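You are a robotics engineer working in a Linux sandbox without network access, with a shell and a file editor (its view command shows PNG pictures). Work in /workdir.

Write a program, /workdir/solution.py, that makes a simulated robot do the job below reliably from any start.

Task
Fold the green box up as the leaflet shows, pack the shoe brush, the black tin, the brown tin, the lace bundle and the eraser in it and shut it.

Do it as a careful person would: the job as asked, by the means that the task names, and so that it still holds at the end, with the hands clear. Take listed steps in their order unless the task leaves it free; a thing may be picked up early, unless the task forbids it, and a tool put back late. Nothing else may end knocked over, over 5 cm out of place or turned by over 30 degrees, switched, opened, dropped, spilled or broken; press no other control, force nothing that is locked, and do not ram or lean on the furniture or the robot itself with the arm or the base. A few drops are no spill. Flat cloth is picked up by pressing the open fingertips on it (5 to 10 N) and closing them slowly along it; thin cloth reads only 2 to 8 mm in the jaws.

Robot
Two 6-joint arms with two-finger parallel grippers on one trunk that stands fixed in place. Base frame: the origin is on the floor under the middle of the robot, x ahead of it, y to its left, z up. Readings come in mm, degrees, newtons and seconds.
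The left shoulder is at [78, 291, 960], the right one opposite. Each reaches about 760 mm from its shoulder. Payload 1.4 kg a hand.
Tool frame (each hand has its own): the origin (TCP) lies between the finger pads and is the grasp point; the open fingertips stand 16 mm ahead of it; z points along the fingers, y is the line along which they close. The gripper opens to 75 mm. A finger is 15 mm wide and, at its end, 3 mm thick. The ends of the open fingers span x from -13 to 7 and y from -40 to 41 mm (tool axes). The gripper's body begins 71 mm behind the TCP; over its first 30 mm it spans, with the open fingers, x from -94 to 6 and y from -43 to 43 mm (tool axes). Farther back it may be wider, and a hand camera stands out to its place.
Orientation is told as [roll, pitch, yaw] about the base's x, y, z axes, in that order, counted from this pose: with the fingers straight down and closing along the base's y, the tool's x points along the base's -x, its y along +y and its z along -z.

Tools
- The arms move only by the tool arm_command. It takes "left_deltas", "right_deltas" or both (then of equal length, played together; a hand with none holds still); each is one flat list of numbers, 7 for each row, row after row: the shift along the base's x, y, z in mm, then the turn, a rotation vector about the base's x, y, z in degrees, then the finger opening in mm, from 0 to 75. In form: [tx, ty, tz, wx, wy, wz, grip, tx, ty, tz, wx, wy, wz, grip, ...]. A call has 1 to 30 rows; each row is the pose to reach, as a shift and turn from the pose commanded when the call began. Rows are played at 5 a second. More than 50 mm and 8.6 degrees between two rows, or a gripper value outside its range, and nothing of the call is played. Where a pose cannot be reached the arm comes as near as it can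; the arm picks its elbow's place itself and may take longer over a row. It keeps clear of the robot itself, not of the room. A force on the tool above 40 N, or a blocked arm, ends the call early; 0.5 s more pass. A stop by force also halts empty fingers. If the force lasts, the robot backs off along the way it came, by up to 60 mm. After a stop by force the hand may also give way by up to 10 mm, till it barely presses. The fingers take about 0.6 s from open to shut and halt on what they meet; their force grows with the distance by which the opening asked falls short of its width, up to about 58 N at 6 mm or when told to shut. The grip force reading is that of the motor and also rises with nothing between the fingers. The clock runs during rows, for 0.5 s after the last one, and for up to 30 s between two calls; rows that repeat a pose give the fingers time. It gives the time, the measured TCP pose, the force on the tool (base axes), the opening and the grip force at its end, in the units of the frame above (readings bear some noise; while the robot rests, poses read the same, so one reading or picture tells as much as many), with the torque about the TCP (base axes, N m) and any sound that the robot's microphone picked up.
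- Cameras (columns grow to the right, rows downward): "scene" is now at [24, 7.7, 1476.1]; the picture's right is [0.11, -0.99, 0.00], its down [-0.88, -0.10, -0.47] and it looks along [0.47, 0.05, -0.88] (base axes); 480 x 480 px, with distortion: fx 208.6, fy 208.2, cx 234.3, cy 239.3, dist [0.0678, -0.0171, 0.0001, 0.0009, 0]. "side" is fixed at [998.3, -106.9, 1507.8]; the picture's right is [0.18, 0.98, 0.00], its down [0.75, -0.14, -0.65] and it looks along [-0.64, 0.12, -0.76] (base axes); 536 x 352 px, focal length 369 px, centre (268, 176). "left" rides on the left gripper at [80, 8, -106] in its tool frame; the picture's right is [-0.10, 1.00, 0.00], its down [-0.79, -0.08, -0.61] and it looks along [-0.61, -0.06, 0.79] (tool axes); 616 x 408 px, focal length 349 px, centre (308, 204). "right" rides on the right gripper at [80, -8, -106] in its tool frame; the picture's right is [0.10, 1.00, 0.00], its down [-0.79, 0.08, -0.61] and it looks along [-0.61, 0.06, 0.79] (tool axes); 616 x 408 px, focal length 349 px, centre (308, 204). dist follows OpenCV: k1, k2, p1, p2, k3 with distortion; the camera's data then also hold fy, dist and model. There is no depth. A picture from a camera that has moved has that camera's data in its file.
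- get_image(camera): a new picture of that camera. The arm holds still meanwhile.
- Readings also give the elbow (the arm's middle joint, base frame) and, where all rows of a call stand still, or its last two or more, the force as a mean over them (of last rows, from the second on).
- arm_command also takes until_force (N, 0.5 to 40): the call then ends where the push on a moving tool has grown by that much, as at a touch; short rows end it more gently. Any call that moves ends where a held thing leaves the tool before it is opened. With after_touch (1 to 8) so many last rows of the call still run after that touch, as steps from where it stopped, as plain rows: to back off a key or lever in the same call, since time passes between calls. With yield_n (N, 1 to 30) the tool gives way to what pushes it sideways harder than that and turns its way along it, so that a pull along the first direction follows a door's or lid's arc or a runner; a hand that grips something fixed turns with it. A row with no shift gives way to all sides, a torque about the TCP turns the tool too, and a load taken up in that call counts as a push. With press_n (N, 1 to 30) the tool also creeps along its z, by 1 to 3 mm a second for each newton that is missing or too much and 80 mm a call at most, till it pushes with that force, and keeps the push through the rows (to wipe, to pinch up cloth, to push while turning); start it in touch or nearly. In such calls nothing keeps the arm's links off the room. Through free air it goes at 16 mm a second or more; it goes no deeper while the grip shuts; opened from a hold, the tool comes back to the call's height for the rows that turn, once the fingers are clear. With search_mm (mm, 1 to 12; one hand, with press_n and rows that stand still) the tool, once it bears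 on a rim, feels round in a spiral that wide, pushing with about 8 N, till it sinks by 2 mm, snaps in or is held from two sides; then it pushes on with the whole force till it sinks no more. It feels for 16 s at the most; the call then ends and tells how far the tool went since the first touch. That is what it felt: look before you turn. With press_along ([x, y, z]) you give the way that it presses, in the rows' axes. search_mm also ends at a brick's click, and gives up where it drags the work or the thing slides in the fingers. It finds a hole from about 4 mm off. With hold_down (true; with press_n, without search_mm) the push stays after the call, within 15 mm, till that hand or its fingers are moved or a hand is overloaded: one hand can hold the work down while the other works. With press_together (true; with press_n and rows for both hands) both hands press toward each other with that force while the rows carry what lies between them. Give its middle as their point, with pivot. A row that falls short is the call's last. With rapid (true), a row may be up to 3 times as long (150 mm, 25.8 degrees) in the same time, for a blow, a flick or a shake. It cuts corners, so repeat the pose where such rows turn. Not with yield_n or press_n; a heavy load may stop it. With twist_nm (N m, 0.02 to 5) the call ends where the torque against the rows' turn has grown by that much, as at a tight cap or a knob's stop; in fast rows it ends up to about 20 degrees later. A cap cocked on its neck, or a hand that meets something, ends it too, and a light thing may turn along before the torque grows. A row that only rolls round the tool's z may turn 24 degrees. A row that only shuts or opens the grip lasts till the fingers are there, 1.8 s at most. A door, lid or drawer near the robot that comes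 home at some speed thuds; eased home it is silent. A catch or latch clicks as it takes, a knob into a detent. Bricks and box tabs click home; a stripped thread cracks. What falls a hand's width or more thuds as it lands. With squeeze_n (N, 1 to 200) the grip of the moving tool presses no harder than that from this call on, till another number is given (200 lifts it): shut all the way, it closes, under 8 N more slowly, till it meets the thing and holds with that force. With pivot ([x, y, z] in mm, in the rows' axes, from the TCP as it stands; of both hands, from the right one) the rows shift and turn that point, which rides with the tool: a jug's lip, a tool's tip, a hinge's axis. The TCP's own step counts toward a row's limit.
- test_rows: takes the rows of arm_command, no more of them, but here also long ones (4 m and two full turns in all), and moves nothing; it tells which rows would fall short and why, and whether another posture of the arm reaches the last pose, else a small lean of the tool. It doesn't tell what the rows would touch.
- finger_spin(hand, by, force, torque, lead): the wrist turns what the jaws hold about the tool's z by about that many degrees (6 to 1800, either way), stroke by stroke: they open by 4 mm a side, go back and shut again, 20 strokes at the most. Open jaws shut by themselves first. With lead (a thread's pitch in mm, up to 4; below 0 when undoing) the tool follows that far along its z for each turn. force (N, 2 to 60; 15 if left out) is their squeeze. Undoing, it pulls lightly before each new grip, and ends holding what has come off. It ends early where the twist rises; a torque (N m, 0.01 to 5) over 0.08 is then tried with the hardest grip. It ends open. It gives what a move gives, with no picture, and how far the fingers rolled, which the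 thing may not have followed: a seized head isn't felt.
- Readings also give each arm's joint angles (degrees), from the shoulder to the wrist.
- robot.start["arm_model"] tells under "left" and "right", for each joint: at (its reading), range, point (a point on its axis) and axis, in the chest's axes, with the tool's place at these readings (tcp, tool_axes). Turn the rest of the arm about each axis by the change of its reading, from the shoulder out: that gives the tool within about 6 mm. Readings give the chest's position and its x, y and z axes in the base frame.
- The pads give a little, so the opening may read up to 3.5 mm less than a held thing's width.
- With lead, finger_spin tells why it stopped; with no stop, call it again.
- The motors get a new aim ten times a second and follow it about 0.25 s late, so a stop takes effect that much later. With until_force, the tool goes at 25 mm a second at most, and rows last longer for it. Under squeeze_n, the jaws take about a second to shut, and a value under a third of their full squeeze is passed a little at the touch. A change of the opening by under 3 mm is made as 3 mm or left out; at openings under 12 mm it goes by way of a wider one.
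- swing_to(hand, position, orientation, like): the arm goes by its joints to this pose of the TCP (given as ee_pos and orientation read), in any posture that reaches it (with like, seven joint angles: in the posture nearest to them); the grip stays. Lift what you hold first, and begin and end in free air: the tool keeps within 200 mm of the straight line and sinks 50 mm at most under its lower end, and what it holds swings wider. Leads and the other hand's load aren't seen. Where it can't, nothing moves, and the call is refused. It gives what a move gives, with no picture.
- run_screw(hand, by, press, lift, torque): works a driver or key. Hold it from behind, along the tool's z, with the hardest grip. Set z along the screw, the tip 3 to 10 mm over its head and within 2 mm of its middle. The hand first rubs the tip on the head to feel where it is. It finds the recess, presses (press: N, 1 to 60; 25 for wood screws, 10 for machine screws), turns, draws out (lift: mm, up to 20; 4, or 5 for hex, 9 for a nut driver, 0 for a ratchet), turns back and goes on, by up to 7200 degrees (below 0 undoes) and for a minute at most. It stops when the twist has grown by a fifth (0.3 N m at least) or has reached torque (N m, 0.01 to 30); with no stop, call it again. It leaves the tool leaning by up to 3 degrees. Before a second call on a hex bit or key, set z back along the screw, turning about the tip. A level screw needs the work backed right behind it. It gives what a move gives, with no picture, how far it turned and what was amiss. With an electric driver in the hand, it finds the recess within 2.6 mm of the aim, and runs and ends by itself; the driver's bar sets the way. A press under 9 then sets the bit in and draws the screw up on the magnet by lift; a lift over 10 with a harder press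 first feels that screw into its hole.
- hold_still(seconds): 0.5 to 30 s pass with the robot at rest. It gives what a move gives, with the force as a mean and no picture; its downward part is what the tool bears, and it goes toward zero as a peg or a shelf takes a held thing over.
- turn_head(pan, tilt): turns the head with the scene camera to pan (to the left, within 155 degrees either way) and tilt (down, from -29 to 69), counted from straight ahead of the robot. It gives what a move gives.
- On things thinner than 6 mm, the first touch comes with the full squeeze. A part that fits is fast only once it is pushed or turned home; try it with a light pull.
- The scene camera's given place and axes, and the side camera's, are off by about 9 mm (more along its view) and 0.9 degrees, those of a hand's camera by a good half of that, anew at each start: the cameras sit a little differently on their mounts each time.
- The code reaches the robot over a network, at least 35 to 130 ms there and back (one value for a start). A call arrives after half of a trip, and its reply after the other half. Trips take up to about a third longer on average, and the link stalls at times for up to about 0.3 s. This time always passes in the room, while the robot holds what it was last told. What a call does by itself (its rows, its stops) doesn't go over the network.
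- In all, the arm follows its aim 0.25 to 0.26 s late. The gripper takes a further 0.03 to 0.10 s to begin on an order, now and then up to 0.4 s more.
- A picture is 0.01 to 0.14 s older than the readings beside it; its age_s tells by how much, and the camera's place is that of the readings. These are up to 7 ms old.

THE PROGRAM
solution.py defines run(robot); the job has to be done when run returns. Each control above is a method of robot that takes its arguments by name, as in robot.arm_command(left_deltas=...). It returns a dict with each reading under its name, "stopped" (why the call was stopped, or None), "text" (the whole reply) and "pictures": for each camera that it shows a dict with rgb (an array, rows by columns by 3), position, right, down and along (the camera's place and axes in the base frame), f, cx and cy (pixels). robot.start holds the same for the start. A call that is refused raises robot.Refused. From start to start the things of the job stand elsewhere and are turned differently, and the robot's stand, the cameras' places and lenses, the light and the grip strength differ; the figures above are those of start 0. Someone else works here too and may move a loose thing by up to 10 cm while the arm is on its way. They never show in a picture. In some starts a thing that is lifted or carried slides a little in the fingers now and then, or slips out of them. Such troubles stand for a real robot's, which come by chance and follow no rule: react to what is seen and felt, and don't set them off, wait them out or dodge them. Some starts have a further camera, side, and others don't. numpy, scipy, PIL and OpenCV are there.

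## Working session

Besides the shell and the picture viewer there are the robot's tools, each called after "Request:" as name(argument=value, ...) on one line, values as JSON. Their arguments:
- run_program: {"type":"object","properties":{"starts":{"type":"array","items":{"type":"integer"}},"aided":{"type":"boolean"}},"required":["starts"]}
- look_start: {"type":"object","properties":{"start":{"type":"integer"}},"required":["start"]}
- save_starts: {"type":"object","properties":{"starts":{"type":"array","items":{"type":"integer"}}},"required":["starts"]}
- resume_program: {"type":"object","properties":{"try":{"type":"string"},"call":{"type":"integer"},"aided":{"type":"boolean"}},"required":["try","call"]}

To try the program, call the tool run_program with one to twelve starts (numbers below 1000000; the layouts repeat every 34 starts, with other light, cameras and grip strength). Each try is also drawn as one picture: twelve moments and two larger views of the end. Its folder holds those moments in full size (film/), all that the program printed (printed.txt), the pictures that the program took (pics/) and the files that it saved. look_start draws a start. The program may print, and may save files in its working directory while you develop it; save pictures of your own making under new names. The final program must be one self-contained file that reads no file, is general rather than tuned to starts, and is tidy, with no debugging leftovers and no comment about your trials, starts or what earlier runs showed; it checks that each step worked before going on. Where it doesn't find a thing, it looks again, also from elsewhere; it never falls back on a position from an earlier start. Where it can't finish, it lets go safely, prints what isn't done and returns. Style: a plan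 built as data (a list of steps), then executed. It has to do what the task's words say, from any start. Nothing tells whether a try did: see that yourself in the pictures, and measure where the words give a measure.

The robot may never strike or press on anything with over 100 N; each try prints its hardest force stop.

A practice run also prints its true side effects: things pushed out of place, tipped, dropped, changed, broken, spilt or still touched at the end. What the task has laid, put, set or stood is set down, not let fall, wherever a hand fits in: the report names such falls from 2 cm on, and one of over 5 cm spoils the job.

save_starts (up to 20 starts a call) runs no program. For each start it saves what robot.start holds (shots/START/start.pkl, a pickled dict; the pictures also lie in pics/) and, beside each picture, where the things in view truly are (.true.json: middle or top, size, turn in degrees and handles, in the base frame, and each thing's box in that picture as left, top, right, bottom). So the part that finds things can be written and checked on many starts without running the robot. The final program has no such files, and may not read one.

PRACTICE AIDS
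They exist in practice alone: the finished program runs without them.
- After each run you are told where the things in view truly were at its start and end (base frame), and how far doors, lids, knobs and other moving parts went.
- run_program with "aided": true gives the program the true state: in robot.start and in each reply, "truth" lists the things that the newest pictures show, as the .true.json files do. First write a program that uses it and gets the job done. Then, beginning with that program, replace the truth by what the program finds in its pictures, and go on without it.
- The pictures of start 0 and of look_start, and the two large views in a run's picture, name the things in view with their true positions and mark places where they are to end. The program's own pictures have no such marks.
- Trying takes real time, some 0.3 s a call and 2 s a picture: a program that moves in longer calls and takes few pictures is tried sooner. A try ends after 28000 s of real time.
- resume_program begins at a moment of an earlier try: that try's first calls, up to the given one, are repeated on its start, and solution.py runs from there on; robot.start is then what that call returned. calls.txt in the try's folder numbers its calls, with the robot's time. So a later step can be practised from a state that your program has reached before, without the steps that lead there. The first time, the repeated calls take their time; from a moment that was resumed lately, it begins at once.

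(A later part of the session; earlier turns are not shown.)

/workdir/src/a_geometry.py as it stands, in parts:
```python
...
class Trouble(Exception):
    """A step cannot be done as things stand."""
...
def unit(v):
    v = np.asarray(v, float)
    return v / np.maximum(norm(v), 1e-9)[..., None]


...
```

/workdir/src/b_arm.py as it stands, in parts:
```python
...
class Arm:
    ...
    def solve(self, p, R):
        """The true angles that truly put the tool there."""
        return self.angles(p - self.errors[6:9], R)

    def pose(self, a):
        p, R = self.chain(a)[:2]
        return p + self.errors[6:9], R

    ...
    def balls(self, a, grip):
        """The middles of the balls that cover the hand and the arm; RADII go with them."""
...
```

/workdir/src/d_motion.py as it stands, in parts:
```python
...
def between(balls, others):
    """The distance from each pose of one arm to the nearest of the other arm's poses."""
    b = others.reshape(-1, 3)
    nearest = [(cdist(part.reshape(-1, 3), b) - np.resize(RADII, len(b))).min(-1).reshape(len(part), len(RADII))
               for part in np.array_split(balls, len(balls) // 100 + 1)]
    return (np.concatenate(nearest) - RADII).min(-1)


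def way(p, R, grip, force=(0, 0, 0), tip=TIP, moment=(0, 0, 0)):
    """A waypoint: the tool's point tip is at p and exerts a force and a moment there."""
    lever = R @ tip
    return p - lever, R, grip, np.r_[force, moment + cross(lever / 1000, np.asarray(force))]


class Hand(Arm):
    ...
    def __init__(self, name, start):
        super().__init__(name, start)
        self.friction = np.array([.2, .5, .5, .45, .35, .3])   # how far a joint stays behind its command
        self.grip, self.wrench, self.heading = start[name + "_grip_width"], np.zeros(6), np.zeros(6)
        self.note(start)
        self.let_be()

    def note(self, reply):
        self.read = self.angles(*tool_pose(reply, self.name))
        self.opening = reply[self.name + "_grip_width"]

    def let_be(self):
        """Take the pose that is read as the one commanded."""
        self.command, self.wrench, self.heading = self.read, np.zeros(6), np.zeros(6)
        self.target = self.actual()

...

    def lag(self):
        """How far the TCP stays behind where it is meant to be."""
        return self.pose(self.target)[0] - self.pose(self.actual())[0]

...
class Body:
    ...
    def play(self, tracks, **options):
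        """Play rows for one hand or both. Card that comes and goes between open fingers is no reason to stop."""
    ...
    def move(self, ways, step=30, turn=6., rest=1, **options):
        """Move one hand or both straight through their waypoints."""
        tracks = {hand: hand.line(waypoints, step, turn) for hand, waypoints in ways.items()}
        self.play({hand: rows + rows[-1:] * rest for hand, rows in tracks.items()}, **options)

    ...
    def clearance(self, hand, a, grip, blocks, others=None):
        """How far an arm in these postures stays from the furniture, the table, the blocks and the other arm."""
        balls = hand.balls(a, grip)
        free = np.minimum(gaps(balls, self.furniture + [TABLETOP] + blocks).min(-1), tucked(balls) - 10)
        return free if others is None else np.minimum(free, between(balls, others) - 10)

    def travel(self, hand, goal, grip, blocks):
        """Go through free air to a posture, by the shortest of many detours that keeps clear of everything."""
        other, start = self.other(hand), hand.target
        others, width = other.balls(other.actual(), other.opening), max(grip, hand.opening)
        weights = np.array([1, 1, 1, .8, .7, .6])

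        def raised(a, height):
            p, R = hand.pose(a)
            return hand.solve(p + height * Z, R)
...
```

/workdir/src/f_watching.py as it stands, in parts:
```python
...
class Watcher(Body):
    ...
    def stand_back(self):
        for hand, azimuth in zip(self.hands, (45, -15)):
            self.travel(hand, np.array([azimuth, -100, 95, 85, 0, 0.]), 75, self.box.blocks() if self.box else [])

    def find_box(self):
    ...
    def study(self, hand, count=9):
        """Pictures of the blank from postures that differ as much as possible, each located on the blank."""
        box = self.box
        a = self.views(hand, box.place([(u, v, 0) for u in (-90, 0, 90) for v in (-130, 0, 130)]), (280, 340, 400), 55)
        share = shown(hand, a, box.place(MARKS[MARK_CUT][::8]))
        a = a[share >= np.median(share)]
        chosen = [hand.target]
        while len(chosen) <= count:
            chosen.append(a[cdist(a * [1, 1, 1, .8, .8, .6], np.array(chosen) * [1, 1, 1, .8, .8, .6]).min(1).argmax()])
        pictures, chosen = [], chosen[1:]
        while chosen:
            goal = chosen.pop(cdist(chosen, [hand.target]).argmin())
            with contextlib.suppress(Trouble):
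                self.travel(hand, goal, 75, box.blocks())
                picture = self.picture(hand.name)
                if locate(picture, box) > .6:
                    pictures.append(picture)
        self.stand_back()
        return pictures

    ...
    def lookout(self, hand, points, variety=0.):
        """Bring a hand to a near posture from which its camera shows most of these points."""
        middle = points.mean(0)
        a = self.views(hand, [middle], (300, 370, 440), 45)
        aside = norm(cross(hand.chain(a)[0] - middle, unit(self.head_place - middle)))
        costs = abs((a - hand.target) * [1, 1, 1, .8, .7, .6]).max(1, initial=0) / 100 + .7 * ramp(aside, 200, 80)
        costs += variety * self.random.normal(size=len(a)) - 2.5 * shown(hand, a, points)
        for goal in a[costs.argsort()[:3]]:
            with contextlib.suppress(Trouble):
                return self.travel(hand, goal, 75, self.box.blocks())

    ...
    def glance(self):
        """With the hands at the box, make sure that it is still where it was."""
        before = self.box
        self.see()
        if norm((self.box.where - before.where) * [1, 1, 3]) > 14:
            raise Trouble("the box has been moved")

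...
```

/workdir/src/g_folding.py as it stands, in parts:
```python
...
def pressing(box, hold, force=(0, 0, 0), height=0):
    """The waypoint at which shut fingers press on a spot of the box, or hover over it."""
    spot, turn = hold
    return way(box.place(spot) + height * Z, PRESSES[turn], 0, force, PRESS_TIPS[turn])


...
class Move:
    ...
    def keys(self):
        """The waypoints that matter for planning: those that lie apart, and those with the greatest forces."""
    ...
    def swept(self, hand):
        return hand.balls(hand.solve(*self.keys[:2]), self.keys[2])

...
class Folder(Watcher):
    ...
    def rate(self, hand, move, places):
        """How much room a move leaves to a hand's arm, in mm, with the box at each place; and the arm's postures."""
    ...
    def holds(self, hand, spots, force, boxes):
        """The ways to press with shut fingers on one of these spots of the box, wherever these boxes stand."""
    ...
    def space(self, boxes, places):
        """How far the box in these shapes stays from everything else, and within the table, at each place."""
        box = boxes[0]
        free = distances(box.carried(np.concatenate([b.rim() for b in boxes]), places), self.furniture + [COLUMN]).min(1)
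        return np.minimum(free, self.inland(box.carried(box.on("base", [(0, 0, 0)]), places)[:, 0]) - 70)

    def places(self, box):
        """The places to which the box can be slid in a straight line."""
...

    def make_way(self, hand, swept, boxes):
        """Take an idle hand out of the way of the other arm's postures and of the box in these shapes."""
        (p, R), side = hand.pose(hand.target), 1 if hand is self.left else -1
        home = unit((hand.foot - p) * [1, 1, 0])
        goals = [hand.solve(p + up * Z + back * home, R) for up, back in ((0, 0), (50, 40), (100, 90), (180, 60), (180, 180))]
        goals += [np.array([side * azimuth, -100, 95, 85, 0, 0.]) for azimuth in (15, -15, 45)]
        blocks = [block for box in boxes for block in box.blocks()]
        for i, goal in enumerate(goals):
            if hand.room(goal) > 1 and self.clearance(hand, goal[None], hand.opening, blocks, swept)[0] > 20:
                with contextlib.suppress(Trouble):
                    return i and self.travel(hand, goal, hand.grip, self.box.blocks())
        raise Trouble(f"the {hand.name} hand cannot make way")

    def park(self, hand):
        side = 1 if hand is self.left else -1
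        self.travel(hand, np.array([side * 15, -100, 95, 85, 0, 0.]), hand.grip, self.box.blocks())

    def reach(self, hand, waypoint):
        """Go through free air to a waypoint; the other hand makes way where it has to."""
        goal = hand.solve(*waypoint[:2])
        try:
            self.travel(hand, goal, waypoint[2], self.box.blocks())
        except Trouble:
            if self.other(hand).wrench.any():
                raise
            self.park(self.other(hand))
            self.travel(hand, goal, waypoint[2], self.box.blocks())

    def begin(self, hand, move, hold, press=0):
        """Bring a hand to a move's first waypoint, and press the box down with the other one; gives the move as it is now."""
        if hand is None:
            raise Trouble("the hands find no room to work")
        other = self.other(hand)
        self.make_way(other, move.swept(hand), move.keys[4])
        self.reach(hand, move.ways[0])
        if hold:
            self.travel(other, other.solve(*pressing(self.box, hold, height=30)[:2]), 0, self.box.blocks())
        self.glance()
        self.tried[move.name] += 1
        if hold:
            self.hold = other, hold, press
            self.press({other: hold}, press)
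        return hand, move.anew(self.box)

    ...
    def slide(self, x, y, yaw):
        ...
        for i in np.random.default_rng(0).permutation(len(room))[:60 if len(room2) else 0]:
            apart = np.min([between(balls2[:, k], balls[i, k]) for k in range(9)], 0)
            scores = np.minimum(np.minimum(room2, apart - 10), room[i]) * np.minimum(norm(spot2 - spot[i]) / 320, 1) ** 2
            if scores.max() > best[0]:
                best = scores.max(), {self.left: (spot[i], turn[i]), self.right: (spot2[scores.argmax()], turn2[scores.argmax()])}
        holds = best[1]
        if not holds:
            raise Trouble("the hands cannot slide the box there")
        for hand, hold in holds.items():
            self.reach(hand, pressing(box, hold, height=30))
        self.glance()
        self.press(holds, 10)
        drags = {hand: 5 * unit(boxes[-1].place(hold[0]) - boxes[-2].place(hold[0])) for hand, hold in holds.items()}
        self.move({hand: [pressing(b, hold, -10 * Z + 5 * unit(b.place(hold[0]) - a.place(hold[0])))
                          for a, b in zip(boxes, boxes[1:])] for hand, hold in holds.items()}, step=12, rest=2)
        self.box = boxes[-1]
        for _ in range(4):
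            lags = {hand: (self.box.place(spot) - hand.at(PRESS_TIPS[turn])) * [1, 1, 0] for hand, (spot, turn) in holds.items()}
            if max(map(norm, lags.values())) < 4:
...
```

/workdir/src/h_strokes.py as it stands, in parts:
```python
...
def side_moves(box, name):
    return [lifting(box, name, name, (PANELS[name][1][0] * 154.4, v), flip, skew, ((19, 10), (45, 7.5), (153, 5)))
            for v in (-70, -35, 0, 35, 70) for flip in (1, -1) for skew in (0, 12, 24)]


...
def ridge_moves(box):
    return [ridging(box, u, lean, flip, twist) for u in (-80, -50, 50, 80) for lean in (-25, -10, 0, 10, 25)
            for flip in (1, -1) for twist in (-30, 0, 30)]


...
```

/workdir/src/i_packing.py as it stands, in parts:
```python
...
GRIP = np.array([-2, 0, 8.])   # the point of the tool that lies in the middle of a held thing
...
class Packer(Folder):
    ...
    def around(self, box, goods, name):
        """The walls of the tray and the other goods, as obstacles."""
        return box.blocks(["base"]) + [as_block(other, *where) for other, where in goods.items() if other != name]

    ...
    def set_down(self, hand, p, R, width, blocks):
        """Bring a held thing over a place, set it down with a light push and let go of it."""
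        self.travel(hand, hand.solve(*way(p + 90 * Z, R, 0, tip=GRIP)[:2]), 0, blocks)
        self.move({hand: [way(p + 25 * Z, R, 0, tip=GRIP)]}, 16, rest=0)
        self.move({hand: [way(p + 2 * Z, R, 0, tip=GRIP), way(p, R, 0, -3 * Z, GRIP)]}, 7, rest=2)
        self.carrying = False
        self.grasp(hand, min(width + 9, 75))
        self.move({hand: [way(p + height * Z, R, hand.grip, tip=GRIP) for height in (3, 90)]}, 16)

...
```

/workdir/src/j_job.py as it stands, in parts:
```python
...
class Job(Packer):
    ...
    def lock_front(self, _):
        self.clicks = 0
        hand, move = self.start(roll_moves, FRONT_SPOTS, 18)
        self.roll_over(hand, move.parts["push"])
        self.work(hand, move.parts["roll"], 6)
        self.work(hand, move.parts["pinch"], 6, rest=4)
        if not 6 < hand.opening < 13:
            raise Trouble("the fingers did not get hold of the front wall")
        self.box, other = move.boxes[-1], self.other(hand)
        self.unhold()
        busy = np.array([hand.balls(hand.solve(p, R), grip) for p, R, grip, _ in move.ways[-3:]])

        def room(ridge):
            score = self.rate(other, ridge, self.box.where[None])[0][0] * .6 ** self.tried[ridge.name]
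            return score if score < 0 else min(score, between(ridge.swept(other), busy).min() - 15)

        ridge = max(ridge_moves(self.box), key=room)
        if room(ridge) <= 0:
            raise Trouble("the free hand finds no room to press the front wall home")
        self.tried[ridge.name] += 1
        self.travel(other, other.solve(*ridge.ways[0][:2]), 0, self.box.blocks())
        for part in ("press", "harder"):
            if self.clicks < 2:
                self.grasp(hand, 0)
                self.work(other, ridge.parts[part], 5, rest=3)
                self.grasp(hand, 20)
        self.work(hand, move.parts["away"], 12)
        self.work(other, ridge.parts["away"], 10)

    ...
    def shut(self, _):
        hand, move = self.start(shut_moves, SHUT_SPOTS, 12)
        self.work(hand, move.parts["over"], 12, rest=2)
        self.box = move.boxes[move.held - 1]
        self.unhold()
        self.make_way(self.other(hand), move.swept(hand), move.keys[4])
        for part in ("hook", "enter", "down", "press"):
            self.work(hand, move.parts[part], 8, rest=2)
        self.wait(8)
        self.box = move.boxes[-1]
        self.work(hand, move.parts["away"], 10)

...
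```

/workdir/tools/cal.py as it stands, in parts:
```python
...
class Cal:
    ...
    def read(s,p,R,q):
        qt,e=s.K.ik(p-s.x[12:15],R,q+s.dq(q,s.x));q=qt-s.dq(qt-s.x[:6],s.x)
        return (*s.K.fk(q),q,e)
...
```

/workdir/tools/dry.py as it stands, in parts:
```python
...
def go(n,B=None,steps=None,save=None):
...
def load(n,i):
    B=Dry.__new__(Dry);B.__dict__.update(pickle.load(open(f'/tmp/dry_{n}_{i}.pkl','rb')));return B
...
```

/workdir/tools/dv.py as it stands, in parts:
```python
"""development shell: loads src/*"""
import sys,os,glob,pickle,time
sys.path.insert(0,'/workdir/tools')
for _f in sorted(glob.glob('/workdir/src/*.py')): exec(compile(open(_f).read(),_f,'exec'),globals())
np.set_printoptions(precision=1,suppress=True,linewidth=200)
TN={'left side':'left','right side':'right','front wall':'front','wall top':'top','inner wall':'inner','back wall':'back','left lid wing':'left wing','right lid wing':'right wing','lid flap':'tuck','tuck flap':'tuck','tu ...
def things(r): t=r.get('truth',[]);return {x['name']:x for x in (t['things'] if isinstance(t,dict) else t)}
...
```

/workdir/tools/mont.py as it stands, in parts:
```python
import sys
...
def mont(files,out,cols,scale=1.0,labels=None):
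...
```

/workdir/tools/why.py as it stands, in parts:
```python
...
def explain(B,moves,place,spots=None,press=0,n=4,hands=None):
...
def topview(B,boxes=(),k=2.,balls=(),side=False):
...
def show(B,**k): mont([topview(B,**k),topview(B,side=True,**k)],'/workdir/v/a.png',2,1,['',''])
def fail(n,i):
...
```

View /workdir/v/a.png

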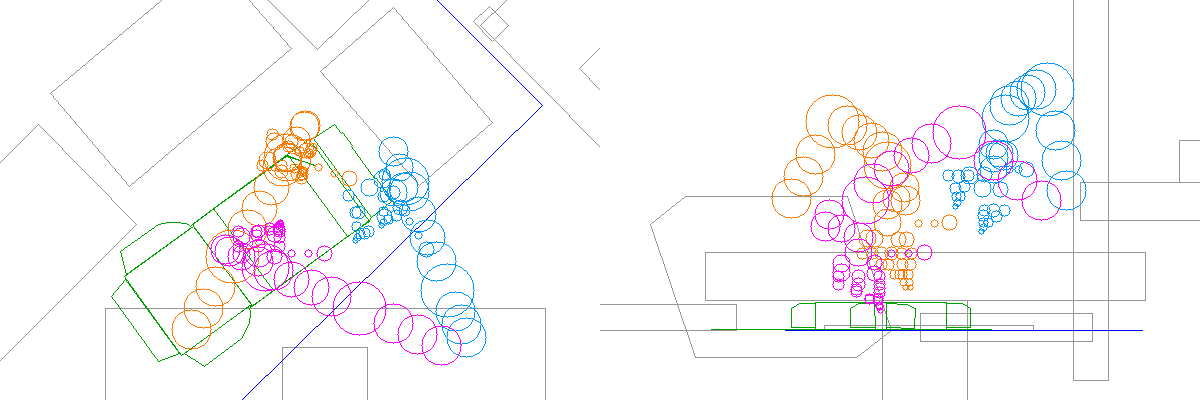

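```bash
cd /workdir; python3 - <<'E'
s=open('src/d_motion.py').read()
i=s.index('    def travel(self')
s=s[:i]+'''    def route(self, hand, start, goal, width, blocks, others):
        """The postures on the shortest of many detours that keeps clear of everything, if there is one."""
        weights = np.array([1, 1, 1, .8, .7, .6])

        def raised(a, height):
            p, R = hand.pose(a)
            return hand.solve(p + height * Z, R)

        def through(stops):
            legs = [np.linspace(a, b, int(abs((b - a) * weights).max() / 3) + 2)[1:] for a, b in zip(stops, stops[1:])]
            return np.concatenate(legs)

        def routes():
            yield [start, goal]
            random = np.random.default_rng(0)
            ups, downs = ([raised(a, height) for height in (0, 40, 90, 160, 240)] for a in (start, goal))
            ups, downs = ([a for a in these if hand.room(a) > 0] or these[:1] for these in (ups, downs))
            detours = (start + goal) / 2 + random.normal(size=(160, 6)) * [35, 25, 25, 20, 20, 20] - [0, 15, 0, 0, 0, 0]
            found = [[start, a, b, goal] for a, b in itertools.product(ups, downs)]
            found += [[start, random.choice(ups[:3]), a, random.choice(downs[:3]), goal] for a in detours if hand.room(a) > 0]
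            yield from sorted(found, key=lambda stops: abs(np.diff(stops, axis=0) * weights).max(1).sum())

        ends = self.clearance(hand, np.array([start, goal]), width, blocks, others)
        best, best_margin = None, -8
        for stops in routes() if between(hand.balls(goal, width)[None], others)[0] > 0 else ():
            path = through(stops)
            gone = np.arange(1, len(path) + 1)
            wanted = np.minimum(np.minimum(ends[0] + 3 * gone - 4, ends[1] + 3 * gone[::-1] - 4), 30)
            margin = (self.clearance(hand, path, width, blocks, others) - wanted).min()
            if margin > best_margin:
                best, best_margin = list(path[:-1][1::2]) + [goal, goal], margin
            if margin >= 0:
                break
        return best

    def follow(self, hand, path, grip):
        if abs(path[-1] - hand.target).max() > .1 or grip != hand.grip:
            self.play({hand: [(a, grip, np.zeros(6)) for a in path]})
            if (abs(hand.command - hand.read) > hand.friction + .4).any():
                hand.command = hand.read + .6 * hand.friction * hand.heading
                self.play({hand: [(path[-1], grip, np.zeros(6))] * 2})

    def travel(self, goals, blocks=None, parking=True):
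        """Bring one hand or both through free air, each to its posture and opening; if need be, hands are parked first."""
        blocks = (self.box.blocks() if self.box else []) if blocks is None else blocks
        parks, known = {hand: (hand.parked, hand.grip) for hand in self.hands}, {}
        for parked, order in itertools.product([(), *zip(self.hands), self.hands, self.hands[::-1]] if parking else [()],
                                               itertools.permutations(goals)):
            now, legs = {hand: (hand.target, hand.opening) for hand in self.hands}, []
            for hand, (goal, grip) in [(hand, parks[hand]) for hand in parked] + [(hand, goals[hand]) for hand in order]:
                other, (start, opening) = self.other(hand), now[hand]
                key = hand, *start, *goal, *now[other][0]
                if key not in known:
                    known[key] = self.route(hand, start, goal, max(grip, opening), blocks, other.balls(*now[other]))
                if known[key] is None:
                    break
                now[hand], legs = (goal, grip), legs + [(hand, known[key], grip)]
            else:
                for leg in legs:
                    self.follow(*leg)
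                return
        raise Trouble("the hands find no clear way")
'''
s=s.replace('''        self.note(start)
        self.let_be()
''','''        self.parked = np.array([15 if name == "left" else -15, -100, 95, 85, 0, 0.])
        self.note(start)
        self.let_be()
''')
s=s.replace('''    def lag(self):''','''    def posture(self, waypoint):
        """The angles and the opening at a waypoint."""
        return self.solve(*waypoint[:2]), waypoint[2]

    def lag(self):''')
open('src/d_motion.py','w').write(s)

s=open('src/f_watching.py').read()
s=s.replace('''        for hand, azimuth in zip(self.hands, (45, -15)):
            self.travel(hand, np.array([azimuth, -100, 95, 85, 0, 0.]), 75, self.box.blocks() if self.box else [])
''','''        self.travel({hand: (np.r_[azimuth, hand.parked[1:]], 75) for hand, azimuth in zip(self.hands, (45, -15))})
''')
s=s.replace("self.travel(hand, goal, 75, box.blocks())","self.travel({hand: (goal, 75)})")
s=s.replace("return self.travel(hand, goal, 75, self.box.blocks())","return self.travel({hand: (goal, 75)}, parking=False)")
open('src/f_watching.py','w').write(s)

s=open('src/g_folding.py').read()
i=s.index('    def make_way(');j=s.index('        self.glance()\n        self.tried')
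s=s[:i]+'''    def aside(self, hand, move):
        """A near posture for an idle hand, out of the way of the other hand's move."""
        (p, R), swept = hand.pose(hand.target), move.swept(self.other(hand))
        home = unit((hand.foot - p) * [1, 1, 0])
        goals = [hand.solve(p + up * Z + back * home, R) for up, back in ((0, 0), (50, 40), (100, 90), (180, 60), (180, 180))]
        goals += [hand.parked * [share, 1, 1, 1, 1, 1] for share in (1, -1, 3)]
        blocks = [block for box in move.keys[4] for block in box.blocks()]
        for goal in goals:
            if hand.room(goal) > 1 and self.clearance(hand, goal[None], hand.grip, blocks, swept)[0] > 20:
                return goal, hand.grip
        raise Trouble(f"the {hand.name} hand cannot make way")

    def begin(self, hand, move, hold, press=0):
        """Bring a hand to a move's first waypoint, and press the box down with the other one; gives the move as it is now."""
        if hand is None:
            raise Trouble("the hands find no room to work")
        other = self.other(hand)
        self.travel({other: other.posture(pressing(self.box, hold, height=30)) if hold else self.aside(other, move),
                     hand: hand.posture(move.ways[0])})
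'''+s[j:]
s=s.replace('''        for hand, hold in holds.items():
            self.reach(hand, pressing(box, hold, height=30))
''','''        self.travel({hand: hand.posture(pressing(box, hold, height=30)) for hand, hold in holds.items()})
''')
open('src/g_folding.py','w').write(s)

s=open('src/i_packing.py').read()
s=s.replace('''            self.park(self.other(hand))
            self.travel(hand, hand.solve(*over[:2]), 75, self.around(self.box, self.goods, None))
''','''            other = self.other(hand)
            self.travel({other: (other.parked, 75), hand: hand.posture(over)}, self.around(self.box, self.goods, None))
''')
s=s.replace("self.travel(hand, hand.solve(*way(p + 90 * Z, R, 0, tip=GRIP)[:2]), 0, blocks)","self.travel({hand: hand.posture(way(p + 90 * Z, R, 0, tip=GRIP))}, blocks, parking=False)")
open('src/i_packing.py','w').write(s)

s=open('src/j_job.py').read()
s=s.replace("self.travel(other, other.solve(*ridge.ways[0][:2]), 0, self.box.blocks())","self.travel({other: other.posture(ridge.ways[0])}, parking=False)")
s=s.replace("        self.make_way(self.other(hand), move.swept(hand), move.keys[4])\n","        self.travel({self.other(hand): self.aside(self.other(hand), move)}, parking=False)\n")
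open('src/j_job.py','w').write(s)
E
grep -n "travel(\|\.park(\|\.reach(" src/*.py | cut -c1-150
cat > /tmp/t.py <<'E'
from why import *
B=go(0,save=True)
B,L=fail(0,6);l=L[0];other,busy=l['other'],l['busy']
print(l['move'].name)
for r in sorted(ridge_moves(B.box),key=l['room'])[-6:]: print(r.name,round(l['room'](r)),B.rate(other,r,B.box.where[None])[0].round(),round(r.fit),between(r.swept(other),busy).min().round())
r=l['ridge'];show(B,balls=[r.swept(other)[-1]])
E
./py /tmp/t.py
```

```text
src/d_motion.py:213:    def travel(self, goals, blocks=None, parking=True):
src/f_watching.py:58:        self.travel({hand: (np.r_[azimuth, hand.parked[1:]], 75) for hand, azimuth in zip(self.hands, (45, -15))})
src/f_watching.py:101:                self.travel({hand: (goal, 75)})
src/f_watching.py:133:                return self.travel({hand: (goal, 75)}, parking=False)
src/g_folding.py:224:        self.travel({other: other.posture(pressing(self.box, hold, height=30)) if hold else self.aside(other, move),
src/g_folding.py:276:        self.travel({hand: hand.posture(pressing(box, hold, height=30)) for hand, hold in holds.items()})
src/i_packing.py:103:            self.travel({other: (other.parked, 75), hand: hand.posture(over)}, self.around(self.box, self.goods, None))
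src/i_packing.py:112:        self.travel({hand: hand.posture(way(p + 90 * Z, R, 0, tip=GRIP))}, blocks, parking=False)
src/j_job.py:140:        self.travel({other: other.posture(ridge.ways[0])}, parking=False)
src/j_job.py:222:        self.travel({self.other(hand): self.aside(self.other(hand), move)}, parking=False)
0: l29 | 1: >28,-88,27 l30 r18 | 2: l19 l12 | 3: r30 | 4: >-35,13,-45 l30 l25 | 5: r27 | 6: r28 FAIL the free hand finds no room to press the front wall home [327. 154.  20.] cpu 18 rows 1497
['r28'] the free hand finds no room to press the front wall home lock_front:138
['rolling', -30, -1, 0]
['ridging', -50, 25, 1, -30] -9 [-9.] 83 -46.0
['ridging', -80, -10, -1, -30] -9 [-9.] 62 -50.0
['ridging', 50, -25, 1, 0] -8 [-8.] 76 -29.0
['ridging', -50, 0, -1, -30] -5 [-5.] 94 -58.0
['ridging', 80, -25, -1, -30] -4 [-4.] 65 -11.0
['ridging', 50, -25, 1, 30] -4 [-4.] 83 -33.0
```

View /workdir/v/a.png

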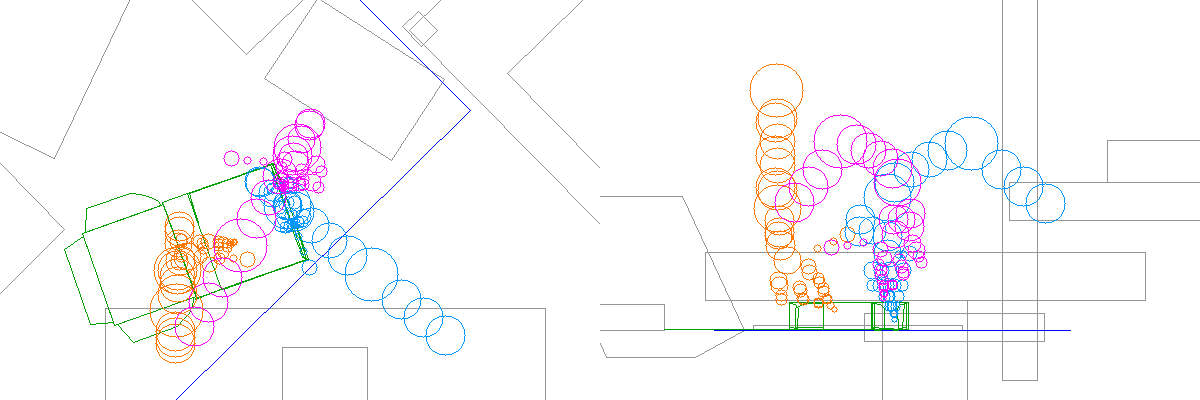

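```bash
cd /workdir; grep -n "ridg" -r /tmp/src_old tools/ops.py | cut -c1-220 | head -20; grep -n "def lock" -A45 tools/ops.py | head -80
```

```text
(no output)
```

```bash
cd /workdir; ls /tmp/src_old runs/066*; grep -ln "ridge\|click" -r --include=*.py . /tmp/src_old /tmp/*.py 2>/dev/null | head -30; cat tools/ops.py | sed -n 1,110p | cut -c1-200 | grep -n -i "lock\|ridge\|seat" 
```

```text
/tmp/src_old:
a_geometry.py
b_arm.py
c_box.py
d_motion.py
e_sight.py
f_folding.py
g_strokes.py
h_watching.py

runs/066_start12:
calls.txt
film
film.png
p001.pkl
p002.pkl
p003.pkl
p004.pkl
p005.pkl
p006.pkl
p007.pkl
p008.pkl
p009.pkl
p010.pkl
p011.pkl
p012.pkl
p013.pkl
p014.pkl
p015.pkl
p016.pkl
p017.pkl
p018.pkl
p019.pkl
p020.pkl
p021.pkl
p022.pkl
p023.pkl
p024.pkl
p025.pkl
p026.pkl
p027.pkl
p028.pkl
p029.pkl
p030.pkl
p031.pkl
p032.pkl
p033.pkl
p034.pkl
p035.pkl
pics
printed.txt
solution.py
./src/d_motion.py
./src/h_strokes.py
./src/j_job.py
./tools/ops.py
/tmp/t.py
```

```bash
cd /workdir; cat runs/066_start12/solution.py | cut -c1-220; grep -n "click" -B22 -A8 tools/ops.py | cut -c1-240; grep -i -n "click" runs/06[0-6]*/printed.txt | cut -c1-200 | head
```

```text
import sys;sys.path.insert(0,'/workdir/tools')
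from ops import *
def run(robot):
    B=D(robot,12); B.box=B.box.folded({'back':43})
    wing(B,'right wing'); wing(B,'left wing'); tuck(B)
    B.see('before',show=['left wing','right wing','tuck','back','lid'],full=('scene','left','right'))
    shut(B)
15-    if fake(B): B.box=m.boxes[-1]
16-def side(B,name):
17-    s=PANELS[name][1][0]
18-    moves=[lifting(B.box,name,name,(s*154.4,v),f,sl,((19,10),(45,7.5),(155,5))) for v in(-70,-35,0,35,70) for f in(1,-1) for sl in(0,12,24)]
19-    lift(B,name,moves,[(-s*u,v,3) for u in(0,40) for v in(-60,-20,20,60)],3)
20-def pinch(B,name,moves,sp,press,wait=8):
21-    h,m=B.begin(moves,sp,press);sh=[name,PANELS[name][0]]
22-    B.work(h,m.parts['meet'],12);B.work(h,m.parts['shut'],rest=4);B.say(h,'shut',8*Z);B.see('shut',show=sh,full=(h.name,));W=m.parts['fold']
23-    B.work(h,W[:8],8);B.say(h,'half',8*Z);B.see('half',show=sh)
24-    B.work(h,W[8:],8);B.robot.hold_still(seconds=wait);B.say(h,'top',8*Z);B.see('top',show=sh,full=(h.name,))
25-    B.work(h,m.parts['ease'],10);B.work(h,m.parts['open'],rest=3);B.work(h,m.parts['away'],12);B.unhold();B.see('end',show=sh)
26-    if fake(B): B.box=m.boxes[-1]
27-def earspots(name): return [(u,v,3) for u in(-50,0,50) for v in((0,50,118,190) if 'front' in name else(0,-50))]
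28-def ear(B,name): pinch(B,name,ear_moves(B.box,name),earspots(name),14)
29-FRONTSPOTS=[(u,v,3) for u in(-60,-20,20,60) for v in(-40,0,40)]
30-def front_moves(box,stages=((13.5,9.5),(42,4),(88,3))): return [lifting(box,'front','inner',(u,v),f,sl,stages) for u,v in((-85,-203.3),(-25,-203.3),(25,-203.3),(85,-203.3)) for f in(1,-1) for sl in(0,12)]
31-def goto(B,make,spots,press,need=15):
32-    b=B.box;M=make(b);sc=B.choose(M,(b.x,b.y,b.yaw),spots,press)[0]
33-    if sc<need:
34-        s2,pl=B.survey(M,spots,press);print('  survey',round(sc),'->',round(s2),pl)
35-        if s2>sc+3: B.slide(*pl);B.box0=B.box;(fake(B) or B.see('slid',show=[]))
36-def roll_moves(box): return [rolling(box,u,f,sl) for u in(-60,-30,0,30,60) for f in(1,-1) for sl in(-20,0,20) if -f*u<50]
37:def sound(B): print([l for l in B.reply['text'].split('\n') if 'sound' in l or 'click' in l])
38-def roll(B):
39-    sh=['front','top','inner','left','right','left front ear','right front ear']
40-    h,m=B.begin(roll_moves(B.box),FRONTSPOTS,18);W=m.parts['push'];V=m.parts['roll']
41-    for w in(W[:6],W[6:10],W[10:14],W[14:],V[:4],V[4:]):
42-        B.work(h,w,5);B.say(h,'',0*Z);B.see('',show=sh)
43-    B.work(h,m.parts['pinch'],5,rest=4);B.say(h,'',0*Z);B.see('pinch',show=sh)
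44-    B.work(h,m.parts['open'],rest=3);B.work(h,m.parts['away'],12);B.unhold();B.see('end',show=sh)
45-
```

```bash
cd /workdir; grep -l "click" runs/*/printed.txt | tail -5; f=$(grep -l "click" runs/*/printed.txt | tail -1); cat $(dirname $f)/solution.py | cut -c1-260; cat $f | cut -c1-200 | head -40; sed -n 45,75p tools/ops.py | cut -c1-240
```

```text
runs/058_start12/printed.txt
import sys;sys.path.insert(0,'/workdir/tools')
from ops import *
def run(robot):
    B=D(robot,12);h=B.right;o=B.left;b=B.box
    sh=['front','top','inner','left','right','left front ear','right front ear']
    p,Rh=h.pose(h.target);po,R=o.pose(o.target);tip=lowest(R,fingers(0));P=po+R@tip
    for sq in(6,12):
        h.grip=0
        B.move({h:[(p,Rh,0,np.zeros(6))]},rest=8,squeeze_n=sq);B.say(h,sq,0*Z);B.see('',show=sh);B.say(o,'',tip);print()
    B.move({o:[way(P,R,0,-28*Z,tip)]},step=3,rest=3);B.say(o,28,tip);B.see('',show=sh)
    B.move({h:[(p,Rh,20,np.zeros(6))]},rest=3,squeeze_n=200);B.see('open',show=sh)
    B.move({o:[way(P,R,0,tip=tip),way(P+30*Z,R,0,tip=tip)]},step=6);B.see('off',show=sh)
resumed 0.2
6 r at [-66.7 -87.7  31.4] err [-1.3 -1.1 -0.6] rot [ 0.1 -0.   0.2] push [-0.1  0.1  0.2] g 8.7 #1  346.0 108.0 47.0 (0, 742.0) front=90.0 inner=109.1 left=88.4 lfe=89.6 right=88.4 top=71.0
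 l at [ 85.  -86.9  54.7] err [ 5.   0.1 -1.3] rot [-1.9 -1.2 -0.6] push [ -0.7   0.5 -20.8] g 0.0 
12 r at [-67.5 -88.4  31.4] err [-1.3 -1.1 -0.6] rot [ 0.1 -0.   0.2] push [-0.1  0.1  0.2] g 8.7 #2  346.0 108.0 47.0 (0, 742.0) front=90.0 inner=109.1 left=88.4 lfe=89.6 right=88.4 top=71.1
 l at [ 85.  -86.9  54.7] err [ 5.   0.1 -1.3] rot [-1.9 -1.2 -0.6] push [ -0.7   0.5 -20.8] g 0.0 
28 l at [ 84.5 -85.   52.1] err [ 4.5  2.  -3.9] rot [-1.6 -1.  -0.6] push [ -0.6   0.4 -26.1] g 0.0 #3  346.0 108.0 47.0 (0, 742.0) front=90.0 inner=108.9 left=88.4 lfe=89.6 right=88.4 top=71.2
   !! ['heard: click, click']
#4 open 346.0 108.0 47.0 (0, 742.0) front=90.0 inner=92.0 left=89.1 lfe=89.6 right=89.1 top=88.5
#5 off 346.0 108.0 47.0 (0, 742.0) front=89.5 inner=91.4 left=89.2 lfe=89.6 right=89.2 top=87.9

def grips(boxes,slants=(-30,-15,0,15,30),vs=(-40,0,40)):
    return [carrying(boxes,w,v,sl,f) for w in('left','right','front') if boxes[0].folds[w]>75 for v in vs for sl in slants for f in(1,-1)]
def line(box,place):
    ch=np.array(place)-box.where;return [Box(*(box.where+ch*t),box.folds) for t in np.linspace(0,1,int(max(norm(ch[:2])/25,abs(ch[2])/6))+2)]
def carry(B,moves,show=()):
    h,m=B.begin(moves);o=B.other(h)
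    B.work(h,m.parts['meet'],12);B.work(h,m.parts['shut'],rest=4);B.say(h,'shut',0*Z);B.see('shut',show=show)
    W=m.parts['there']
    if len(W)>1:
        for w in(W[:4],W[4:8],W[8:]): B.work(h,w,12);B.say(h,'',0*Z);B.see('tip',show=show)
        B.robot.hold_still(seconds=8)
    W=m.parts['back']
    for w in (W[:7],W[7:]) if len(W)>9 else (W,): B.work(h,w,12);B.say(h,'',0*Z);B.see('back',show=show)
    B.work(h,m.parts['open'],rest=3);B.work(h,m.parts['away'],12);B.see('end',show=show)
    if fake(B): B.box=m.boxes[-1]
def goto(B,make,spots,press,need=15):
    b=B.box;M=make(b);sc=B.choose(M,b.where,spots,press)[0]
    if sc<need:
        s2,pl=B.survey(M,spots,press);print('  survey',round(sc),'->',round(s2),pl)
        if s2>sc+3:
            if max(b.folds['left'],b.folds['right'])>70: carry(B,grips(line(b,pl)))
            else: B.slide(*pl);(fake(B) or B.see('slid',show=[]))
def tip_plan(B,top=80):
    box=B.box;shapes=tipped(box,top);rnd=np.random.default_rng(0);rest=shapes[-1].folds['back']
    def progress(bs): return np.array([(b.folds['base']/top)**1.3 if b.folds['base']==b.folds['back'] and shapes.index(b)<=top//10 else 1+max(1-b.folds['base']/rest,0) for b in bs])[:,None]
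    def places(P,bs):
        T=progress(bs);return box.where+(P[:,:1]-box.where)*np.minimum(T,1)+(P[:,1:]-P[:,:1])*np.maximum(T-1,0)
    def clear(P):
        Q=places(P,shapes);free=25-(norm((P[:,0]-box.where)*[1,1,2])+norm((P[:,1]-P[:,0])*[1,1,2]))/100
        for k in range(len(shapes)-1,2,-1):
```

```bash
cd /workdir; cat > /tmp/t.py <<'E'
from why import *
for n in (0,2,9):
    if n: B=go(n,save=True)
    B,L=fail(n,6);l=L[0];other,busy=l['other'],l['busy']
    print(l['move'].name)
    explain(B,ridge_moves(B.box),B.box.where,hands=[other],n=5)
E
./py /tmp/t.py; for d in 055 056 057; do cat runs/${d}*/solution.py | tail -n +5| cut -c1-200; cut -c1-170 runs/${d}*/printed.txt | head -24; done
```

```text
['r28'] the free hand finds no room to press the front wall home lock_front:138
['rolling', -30, -1, 0]
l ['ridging', -50, 0, 1, 0] 74  J4 
l ['ridging', -80, -10, 1, 0] 73  J4 
l ['ridging', -50, -10, 1, 0] 71  J4 
l ['ridging', -50, 0, 1, 30] 70  J4 
l ['ridging', 50, 10, 1, 0] 70  J4 
0: l29 | 1: >51,-15,2 l30 r22 | 2: l19 >18,21,-19 l30 l27 | 3: r29 | 4: l24 l21 | 5: >-32,-8,-13 l30 r21 | 6: r29 FAIL the free hand finds no room to press the front wall home [337. 161.  36.] cpu 22 rows 1640
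['r29'] the free hand finds no room to press the front wall home lock_front:138
['rolling', -60, -1, 0]
l ['ridging', -80, 0, 1, 0] 72  J4 
l ['ridging', -50, 0, 1, 0] 71  J4 
l ['ridging', -50, 10, 1, 0] 71  J4 
l ['ridging', -80, -10, 1, 0] 69  J4 
l ['ridging', -50, -10, 1, 0] 68  J4 
0: l17 | 1: >23,13,-79 l30 l18 | 2: >23,-33,26 l30 r25 >17,4,-26 l30 r30 (12)| 3: >59,-34,14 l30 r5 >-69,-66,2 l26 r21 (11)| 4: l25 | 5: r22 | 6: r20 FAIL the free hand finds no room to press the front wall home [340.  86. -38.] cpu 34 rows 1836
['r20'] the free hand finds no room to press the front wall home lock_front:138
['rolling', 30, -1, 0]
l ['ridging', 50, 0, -1, 0] 62  J6 
l ['ridging', 50, 0, 1, 0] 58  J4 
l ['ridging', 50, 0, 1, -30] 56  J4 
l ['ridging', 50, -10, -1, 0] 53  J4 
l ['ridging', 50, 10, 1, -30] 53  J4 
    r=robot.hold_still(seconds=1);print(r['left_force'],r['right_force'],r['left_ee_pos'],r['right_grip_width'])
    r=robot.arm_command(left_deltas=[0,0,0,0,0,0,0]*3);print(r['left_force'],r['right_force'],r['left_ee_pos'],r['right_grip_width'])
time_s: 527.1
left_ee_pos: [262.7, 86.5, 763.6]
left_orientation: [-18.7, 24.1, 25.7]
left_force: [0.3, 0.1, 0.6]
left_ft_torque: [-0.02, 0.01, 0.03]
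left_grip_width: 0.0
left_grip_force: 44.9
left_joint angles: [23.7, 34.1, 0.0, 128.2, 18.2, 59.9, 53.3]
left_elbow: [214.0, 233.1, 1179.0]
right_ee_pos: [354.6, 8.6, 784.3]
right_orientation: [-0.4, -20.1, 45.0]
right_force: [0.4, 0.7, -0.8]
right_ft_torque: [0.06, 0.05, -0.04]
right_grip_width: 32.5
right_grip_force: 2.5
right_joint angles: [46.5, 37.1, 0.0, 101.8, 21.0, 90.9, 1.4]
right_elbow: [182.9, -170.0, 1170.0]
left joints allow a turn about the tool's z of: [70.0, -60.0]
right joints allow a turn about the tool's z of: [120.0, -120.0]
chest position: [0.0, -0.1, 960.0]
chest axes: [[1.0, 0.0, 0.0], [0.0, 1.0, 0.0], [0.0, 0.0, 1.0]]
head pan, tilt: [-2.4, 61.0]
stopped in row 3 (right hand): the held thing left the tool; the commanded pose is now the measured one
stopped in row 3 (right hand): the held thing left the tool; the commanded pose is now the measured one
    b=Box(345,108,47,{'left':82,'right':82,'left front ear':86,'right front ear':86,'right back ear':86,'front':49,'top':7,'inner':1})
    m=rolling(b,-60,-1,20);W=m.parts['push']+m.parts['roll']+m.parts['pinch']
    sh=['front','top','inner','left','right','left front ear','right front ear']
    def go(ws,tag=''):
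        B.work(h,ws,5,rest=2);B.say(h,tag,0*Z);B.see('',show=sh)
    for i in(17,19,21,23,25): go(W[i:i+2],str(i))
    p,R,g,w=W[-1]
    for f in(8,16): go([way(p,R,0,-f*Z,0*Z)],f'down{f}')
    go([way(p,R,0,tip=0*Z)]);go([way(p,R,25,tip=0*Z)],'open');go(m.parts['away']);B.unhold();B.see(show=sh,full=('scene',))
resumed 0.7
17 r at [-67.8 -77.8  47.4] err [-2.5 -3.6 -1.9] rot [-0.8  0.2 -0.6] push [-0.2 -2.2 -5.1] g 43.5 #1  345.0 108.0 47.0 (0, 741.0) front=88.0 inner=90.4 left=84.9 lfe=89.
19 r at [-68.  -77.5  39.4] err [-2.7 -1.7 -1.9] rot [-0.4  0.2 -0.2] push [-0.2  0.1 -3.8] g 32.2 #2  345.0 108.0 47.0 (0, 741.0) front=88.6 inner=99.1 left=86.1 lfe=89.
21 r at [-67.4 -81.3  35.8] err [-2.2 -1.4  0.3] rot [ 0.   0.1 -0.1] push [ 0.2 -0.  -3.3] g 24.1 #3  345.0 109.0 47.0 (0, 741.0) front=89.4 inner=106.2 left=87.0 lfe=89
23 r at [-67.6 -87.2  31.8] err [-1.6 -1.8 -0.2] rot [ 0.1  0.3 -0. ] push [ 0.2  0.1 -1.3] g 14.5 #4  346.0 108.0 47.0 (0, 741.0) front=90.0 inner=117.5 left=87.6 lfe=89
25 r at [-67.7 -88.4  31.4] err [-1.5 -1.1 -0.6] rot [-0.2  0.1  0.1] push [0.  0.2 0.2] g 8.1 #5  346.0 108.0 47.0 (0, 741.0) front=90.5 inner=121.8 left=87.8 lfe=90.0 r
down8 r at [-67.6 -88.7  31.7] err [-1.5 -1.4 -0.4] rot [-0.1  0.   0.2] push [ 0.   0.2 -8. ] g 8.1 #6  346.0 108.0 47.0 (0, 741.0) front=90.5 inner=121.4 left=87.8 lfe=
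down16 r at [-67.3 -88.8  32. ] err [-1.1 -1.6  0. ] rot [-0.1  0.   0.2] push [  0.1   0.2 -16.2] g 8.1 #7  346.0 108.0 47.0 (0, 741.0) front=90.5 inner=121.0 left=87.9 
 r at [-67.7 -88.9  31.6] err [-1.5 -1.6 -0.4] rot [-0.1 -0.   0.1] push [-0.   0.2  0.1] g 8.1 #8  346.0 108.0 47.0 (0, 741.0) front=90.5 inner=120.9 left=87.9 lfe=90.0 
open r at [-67.4 -85.7  31.6] err [-1.2  1.6 -0.4] rot [ 1.  -0.1  0.5] push [-0.1 -0.6  0.1] g 25.2 #9  346.0 108.0 47.0 (0, 741.0) front=89.4 inner=112.2 left=87.7 lfe=
 r at [-66.1 -89.7  95.3] err [ 0.  -2.5  0.3] rot [ 0.1 -0.  -0. ] push [ 0.1  0.2 -0.1] g 24.6 #10  346.0 108.0 47.0 (0, 741.0) front=53.4 inner=71.5 left=81.5 lfe=86.3
#11  346.0 108.0 47.0 (0, 741.0) front=53.4 inner=71.5 left=81.5 lfe=86.3 rfe=86.7 top=32.4
    sh=['front','top','inner','left','right','left front ear','right front ear']
    B.unhold()
    others=h.balls(h.actual(),10.)[None];C=[]
    for u in(20,40,60,80):
        for lean in(-30,-20,-10,0,10,20,30):
            for f in(1,-1):
                for tw in(-40,-20,0,20,40):
                    R=b.R@attitude(-Z*cos(lean)+X*sin(lean),f*Y*cos(tw)+X*sin(tw))
                    tip=lowest(R,fingers(0));w=way(b.place((u,-87,58)),R,0,-25*Z,tip);a=o.solve(*w[:2])
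                    if o.room(a)<3: continue
                    aim=o.aim(a,o.torques(a,w[3]))
                    sc=min(3*o.room(aim),3*o.slack(a,aim),B.clearance(o,a[None],0.,[],others)[0],between(o.balls(aim,0.)[None],others)[0]-10,30)-abs(tw)/5-abs(lean)/10
                    C.append((sc,u,lean,f,tw,R,tip))
    sc,u,lean,f,tw,R,tip=max(C,key=lambda c:c[0]);print(sc,u,lean,f,tw)
    P=b.place((u,-87,58))
    B.travel(o,o.solve(*way(P+25*Z,R,0,tip=tip)[:2]),0,b.blocks())
    p,Rh=h.pose(h.target);B.move({h:[(p,Rh,12,np.zeros(6))]},rest=3);B.say(h,'',0*Z);B.see('loose',show=sh)
    B.move({o:[way(P+2*Z,R,0,tip=tip)]},step=6)
    for F in(4,10,16,22,28):
        B.move({o:[way(P-2*Z,R,0,-F*Z,tip)]},step=3,rest=3);B.say(o,F,tip);B.see('',show=sh)
    B.move({o:[way(P,R,0,tip=tip),way(P+30*Z,R,0,tip=tip)]},step=6);B.see('off',show=sh)
    B.move({h:[(p,Rh,30,np.zeros(6))]},rest=3);B.move({h:[(p+70*Z,Rh,30,np.zeros(6))]},step=12);B.see('end',show=sh)
resumed 1.3
29.0 80 -10 1 0
 r at [-67.5 -88.5  31.7] err [-1.4 -1.2 -0.3] rot [ 0.  -0.   0.1] push [-0.   0.1  0. ] g 11.3 #1 loose 346.0 107.0 47.0 (0, 741.0) front=90.4 inner=120.7 left=87.7 lfe
4 l at [ 85.3 -86.2  57.9] err [4.6 0.1 1.9] rot [-2.  -1.  -0.5] push [-0.9  1.  -3.7] g 0.0 #2  346.0 107.0 47.0 (0, 741.0) front=90.4 inner=119.5 left=87.8 lfe=89.9 ri
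10 l at [ 85.6 -86.1  57. ] err [4.9 0.3 1. ] rot [-2.1 -1.1 -0.5] push [-0.9  0.8 -9.4] g 0.0 #3  346.0 107.0 47.0 (0, 741.0) front=90.3 inner=118.2 left=87.9 lfe=89.9 r
16 l at [ 85.8 -86.   55.9] err [ 5.   0.3 -0.1] rot [-2.  -1.1 -0.6] push [ -0.8   0.6 -15.2] g 0.0 #4  346.0 107.0 47.0 (0, 742.0) front=90.2 inner=112.4 left=88.1 lfe=
22 l at [ 85.7 -86.   54.8] err [ 5.   0.3 -1.2] rot [-1.9 -1.2 -0.6] push [ -0.7   0.5 -20.9] g 0.0 #5  346.0 107.0 47.0 (0, 742.0) front=90.0 inner=108.5 left=88.3 lfe=
28 l at [ 85.3 -84.4  52.6] err [ 4.6  2.  -3.4] rot [-1.6 -1.  -0.6] push [ -0.6   0.4 -26.3] g 0.0 #6  346.0 107.0 47.0 (0, 742.0) front=89.9 inner=108.4 left=88.3 lfe=
#7 off 346.0 107.0 47.0 (0, 741.0) front=89.9 inner=110.0 left=88.2 lfe=89.6 right=88.2 top=67.7
#8 end 349.0 95.0 47.0 (12, 779.0) front=87.7 inner=97.0 left=87.6 lfe=89.4 right=87.6 top=51.1
```

```bash
cd /workdir; cat > /tmp/t.py <<'E'
from why import *
ims=[]
for n in (6,10,24,29,8,11):
    B=load(n,1);name='left';inward=1;sp=[(inward * u, v, CARD) for u in (0, 40) for v in (-60, -20, 20, 60)]
    M=side_moves(B.box,name);P=B.places(B.box);print(n,B.box.where.round(),len(P),P.min(0).round(),P.max(0).round(),B.space([B.box],B.box.where[None]).round())
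    explain(B,M,B.box.where,sp,18,2)
    r=np.max([B.rate(h,m,P)[0] for m in M for h in B.hands],0);i=r.argmax();print('  best',P[i].round(),r[i].round(),B.space(M[0].boxes[::6],P[i:i+1]).round(),np.sort(r)[-20].round());explain(B,M,P[i],sp,18,2)
    ims.append(topview(B,[Box(*P[i],B.box.folds)],k=2.4))
mont(ims,'v/a.png',3,1,list('6 10 24 29 8 11'.split()))
E
./py /tmp/t.py
```

```text
6 [277. 279.  46.] 500 [ 98. 188.  26.] [391. 494.  99.] [19.]
l ['lifting', 'left', 'left', (np.float64(-154.4), -70), -1, 24, ((19, 10), (45, 7.5), (153, 5))] -2 baim=18 beam=8 J4 no holds
l ['lifting', 'left', 'left', (np.float64(-154.4), -70), -1, 12, ((19, 10), (45, 7.5), (153, 5))] -14 baim=1 beam=-9 J4 
  best [339. 309.  67.] 30.0 [12.] 30.0
l ['lifting', 'left', 'left', (np.float64(-154.4), -35), -1, 0, ((19, 10), (45, 7.5), (153, 5))] 43  J4 no holds
l ['lifting', 'left', 'left', (np.float64(-154.4), 0), -1, 24, ((19, 10), (45, 7.5), (153, 5))] 35  J4 no holds
10 [263.  85.  23.] 197 [155.  78.  23.] [312. 304.  48.] [15.]
l ['lifting', 'left', 'left', (np.float64(-154.4), -70), -1, 0, ((19, 10), (45, 7.5), (153, 5))] -34 baim=-23 beam=-34 J4 
r ['lifting', 'left', 'left', (np.float64(-154.4), -70), 1, 0, ((19, 10), (45, 7.5), (153, 5))] -34 baim=-24 beam=-34 J3 
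  best [309. 111.  43.] 20.0 [7.] 3.0
l ['lifting', 'left', 'left', (np.float64(-154.4), -70), -1, 24, ((19, 10), (45, 7.5), (153, 5))] 26  J4 holds 357 [40. 20.] room 13 twist -25 apart [-37, -19, -26]
l ['lifting', 'left', 'left', (np.float64(-154.4), -70), -1, 12, ((19, 10), (45, 7.5), (153, 5))] 14 baim=28 beam=18 J4 holds 357 [40. 20.] room 13 twist -25 apart [-30, -13, -20]
24 [308. 225.  40.] 500 [128. 168.  20.] [349. 445.  98.] [6.]
l ['lifting', 'left', 'left', (np.float64(-154.4), -70), -1, 24, ((19, 10), (45, 7.5), (153, 5))] 16 beam=26 J4 no holds
l ['lifting', 'left', 'left', (np.float64(-154.4), -70), -1, 12, ((19, 10), (45, 7.5), (153, 5))] 7 baim=22 beam=12 J4 no holds
  best [324. 274.  58.] 30.0 [9.] 27.0
l ['lifting', 'left', 'left', (np.float64(-154.4), -35), -1, 24, ((19, 10), (45, 7.5), (153, 5))] 37  J4 no holds
l ['lifting', 'left', 'left', (np.float64(-154.4), -70), -1, 0, ((19, 10), (45, 7.5), (153, 5))] 33  J4 no holds
29 [243. 256.  64.] 500 [ 64. 168.  16.] [328. 475.  79.] [9.]
l ['lifting', 'left', 'left', (np.float64(-154.4), -70), -1, 24, ((19, 10), (45, 7.5), (153, 5))] -1 baim=19 beam=8 J4 no holds
l ['lifting', 'left', 'left', (np.float64(-154.4), -70), -1, 12, ((19, 10), (45, 7.5), (153, 5))] -12 baim=3 beam=-7 J4 
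  best [316. 283.  59.] 30.0 [9.] 25.0
l ['lifting', 'left', 'left', (np.float64(-154.4), -70), -1, 12, ((19, 10), (45, 7.5), (153, 5))] 40  J4 no holds
l ['lifting', 'left', 'left', (np.float64(-154.4), -70), -1, 0, ((19, 10), (45, 7.5), (153, 5))] 33  J4 no holds
8 [280. 257.  67.] 500 [100. 156.  19.] [335. 476.  94.] [25.]
l ['lifting', 'left', 'left', (np.float64(-154.4), -70), -1, 12, ((19, 10), (45, 7.5), (153, 5))] 31  J4 no holds
l ['lifting', 'left', 'left', (np.float64(-154.4), -70), -1, 24, ((19, 10), (45, 7.5), (153, 5))] 27  J4 no holds
  best [330. 290.  60.] 30.0 [9.] 25.0
l ['lifting', 'left', 'left', (np.float64(-154.4), -35), -1, 24, ((19, 10), (45, 7.5), (153, 5))] 47  J4 no holds
l ['lifting', 'left', 'left', (np.float64(-154.4), -70), -1, 0, ((19, 10), (45, 7.5), (153, 5))] 41  J4 no holds
11 [309. 212.  77.] 500 [129. 128.  -2.] [413. 430.  96.] [28.]
l ['lifting', 'left', 'left', (np.float64(-154.4), -35), -1, 0, ((19, 10), (45, 7.5), (153, 5))] 36  J4 no holds
l ['lifting', 'left', 'left', (np.float64(-154.4), -35), -1, 24, ((19, 10), (45, 7.5), (153, 5))] 35  J4 no holds
  best [309. 212.  77.] 30.0 [9.] 30.0
l ['lifting', 'left', 'left', (np.float64(-154.4), -35), -1, 0, ((19, 10), (45, 7.5), (153, 5))] 36  J4 no holds
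l ['lifting', 'left', 'left', (np.float64(-154.4), -35), -1, 24, ((19, 10), (45, 7.5), (153, 5))] 35  J4 no holds
```

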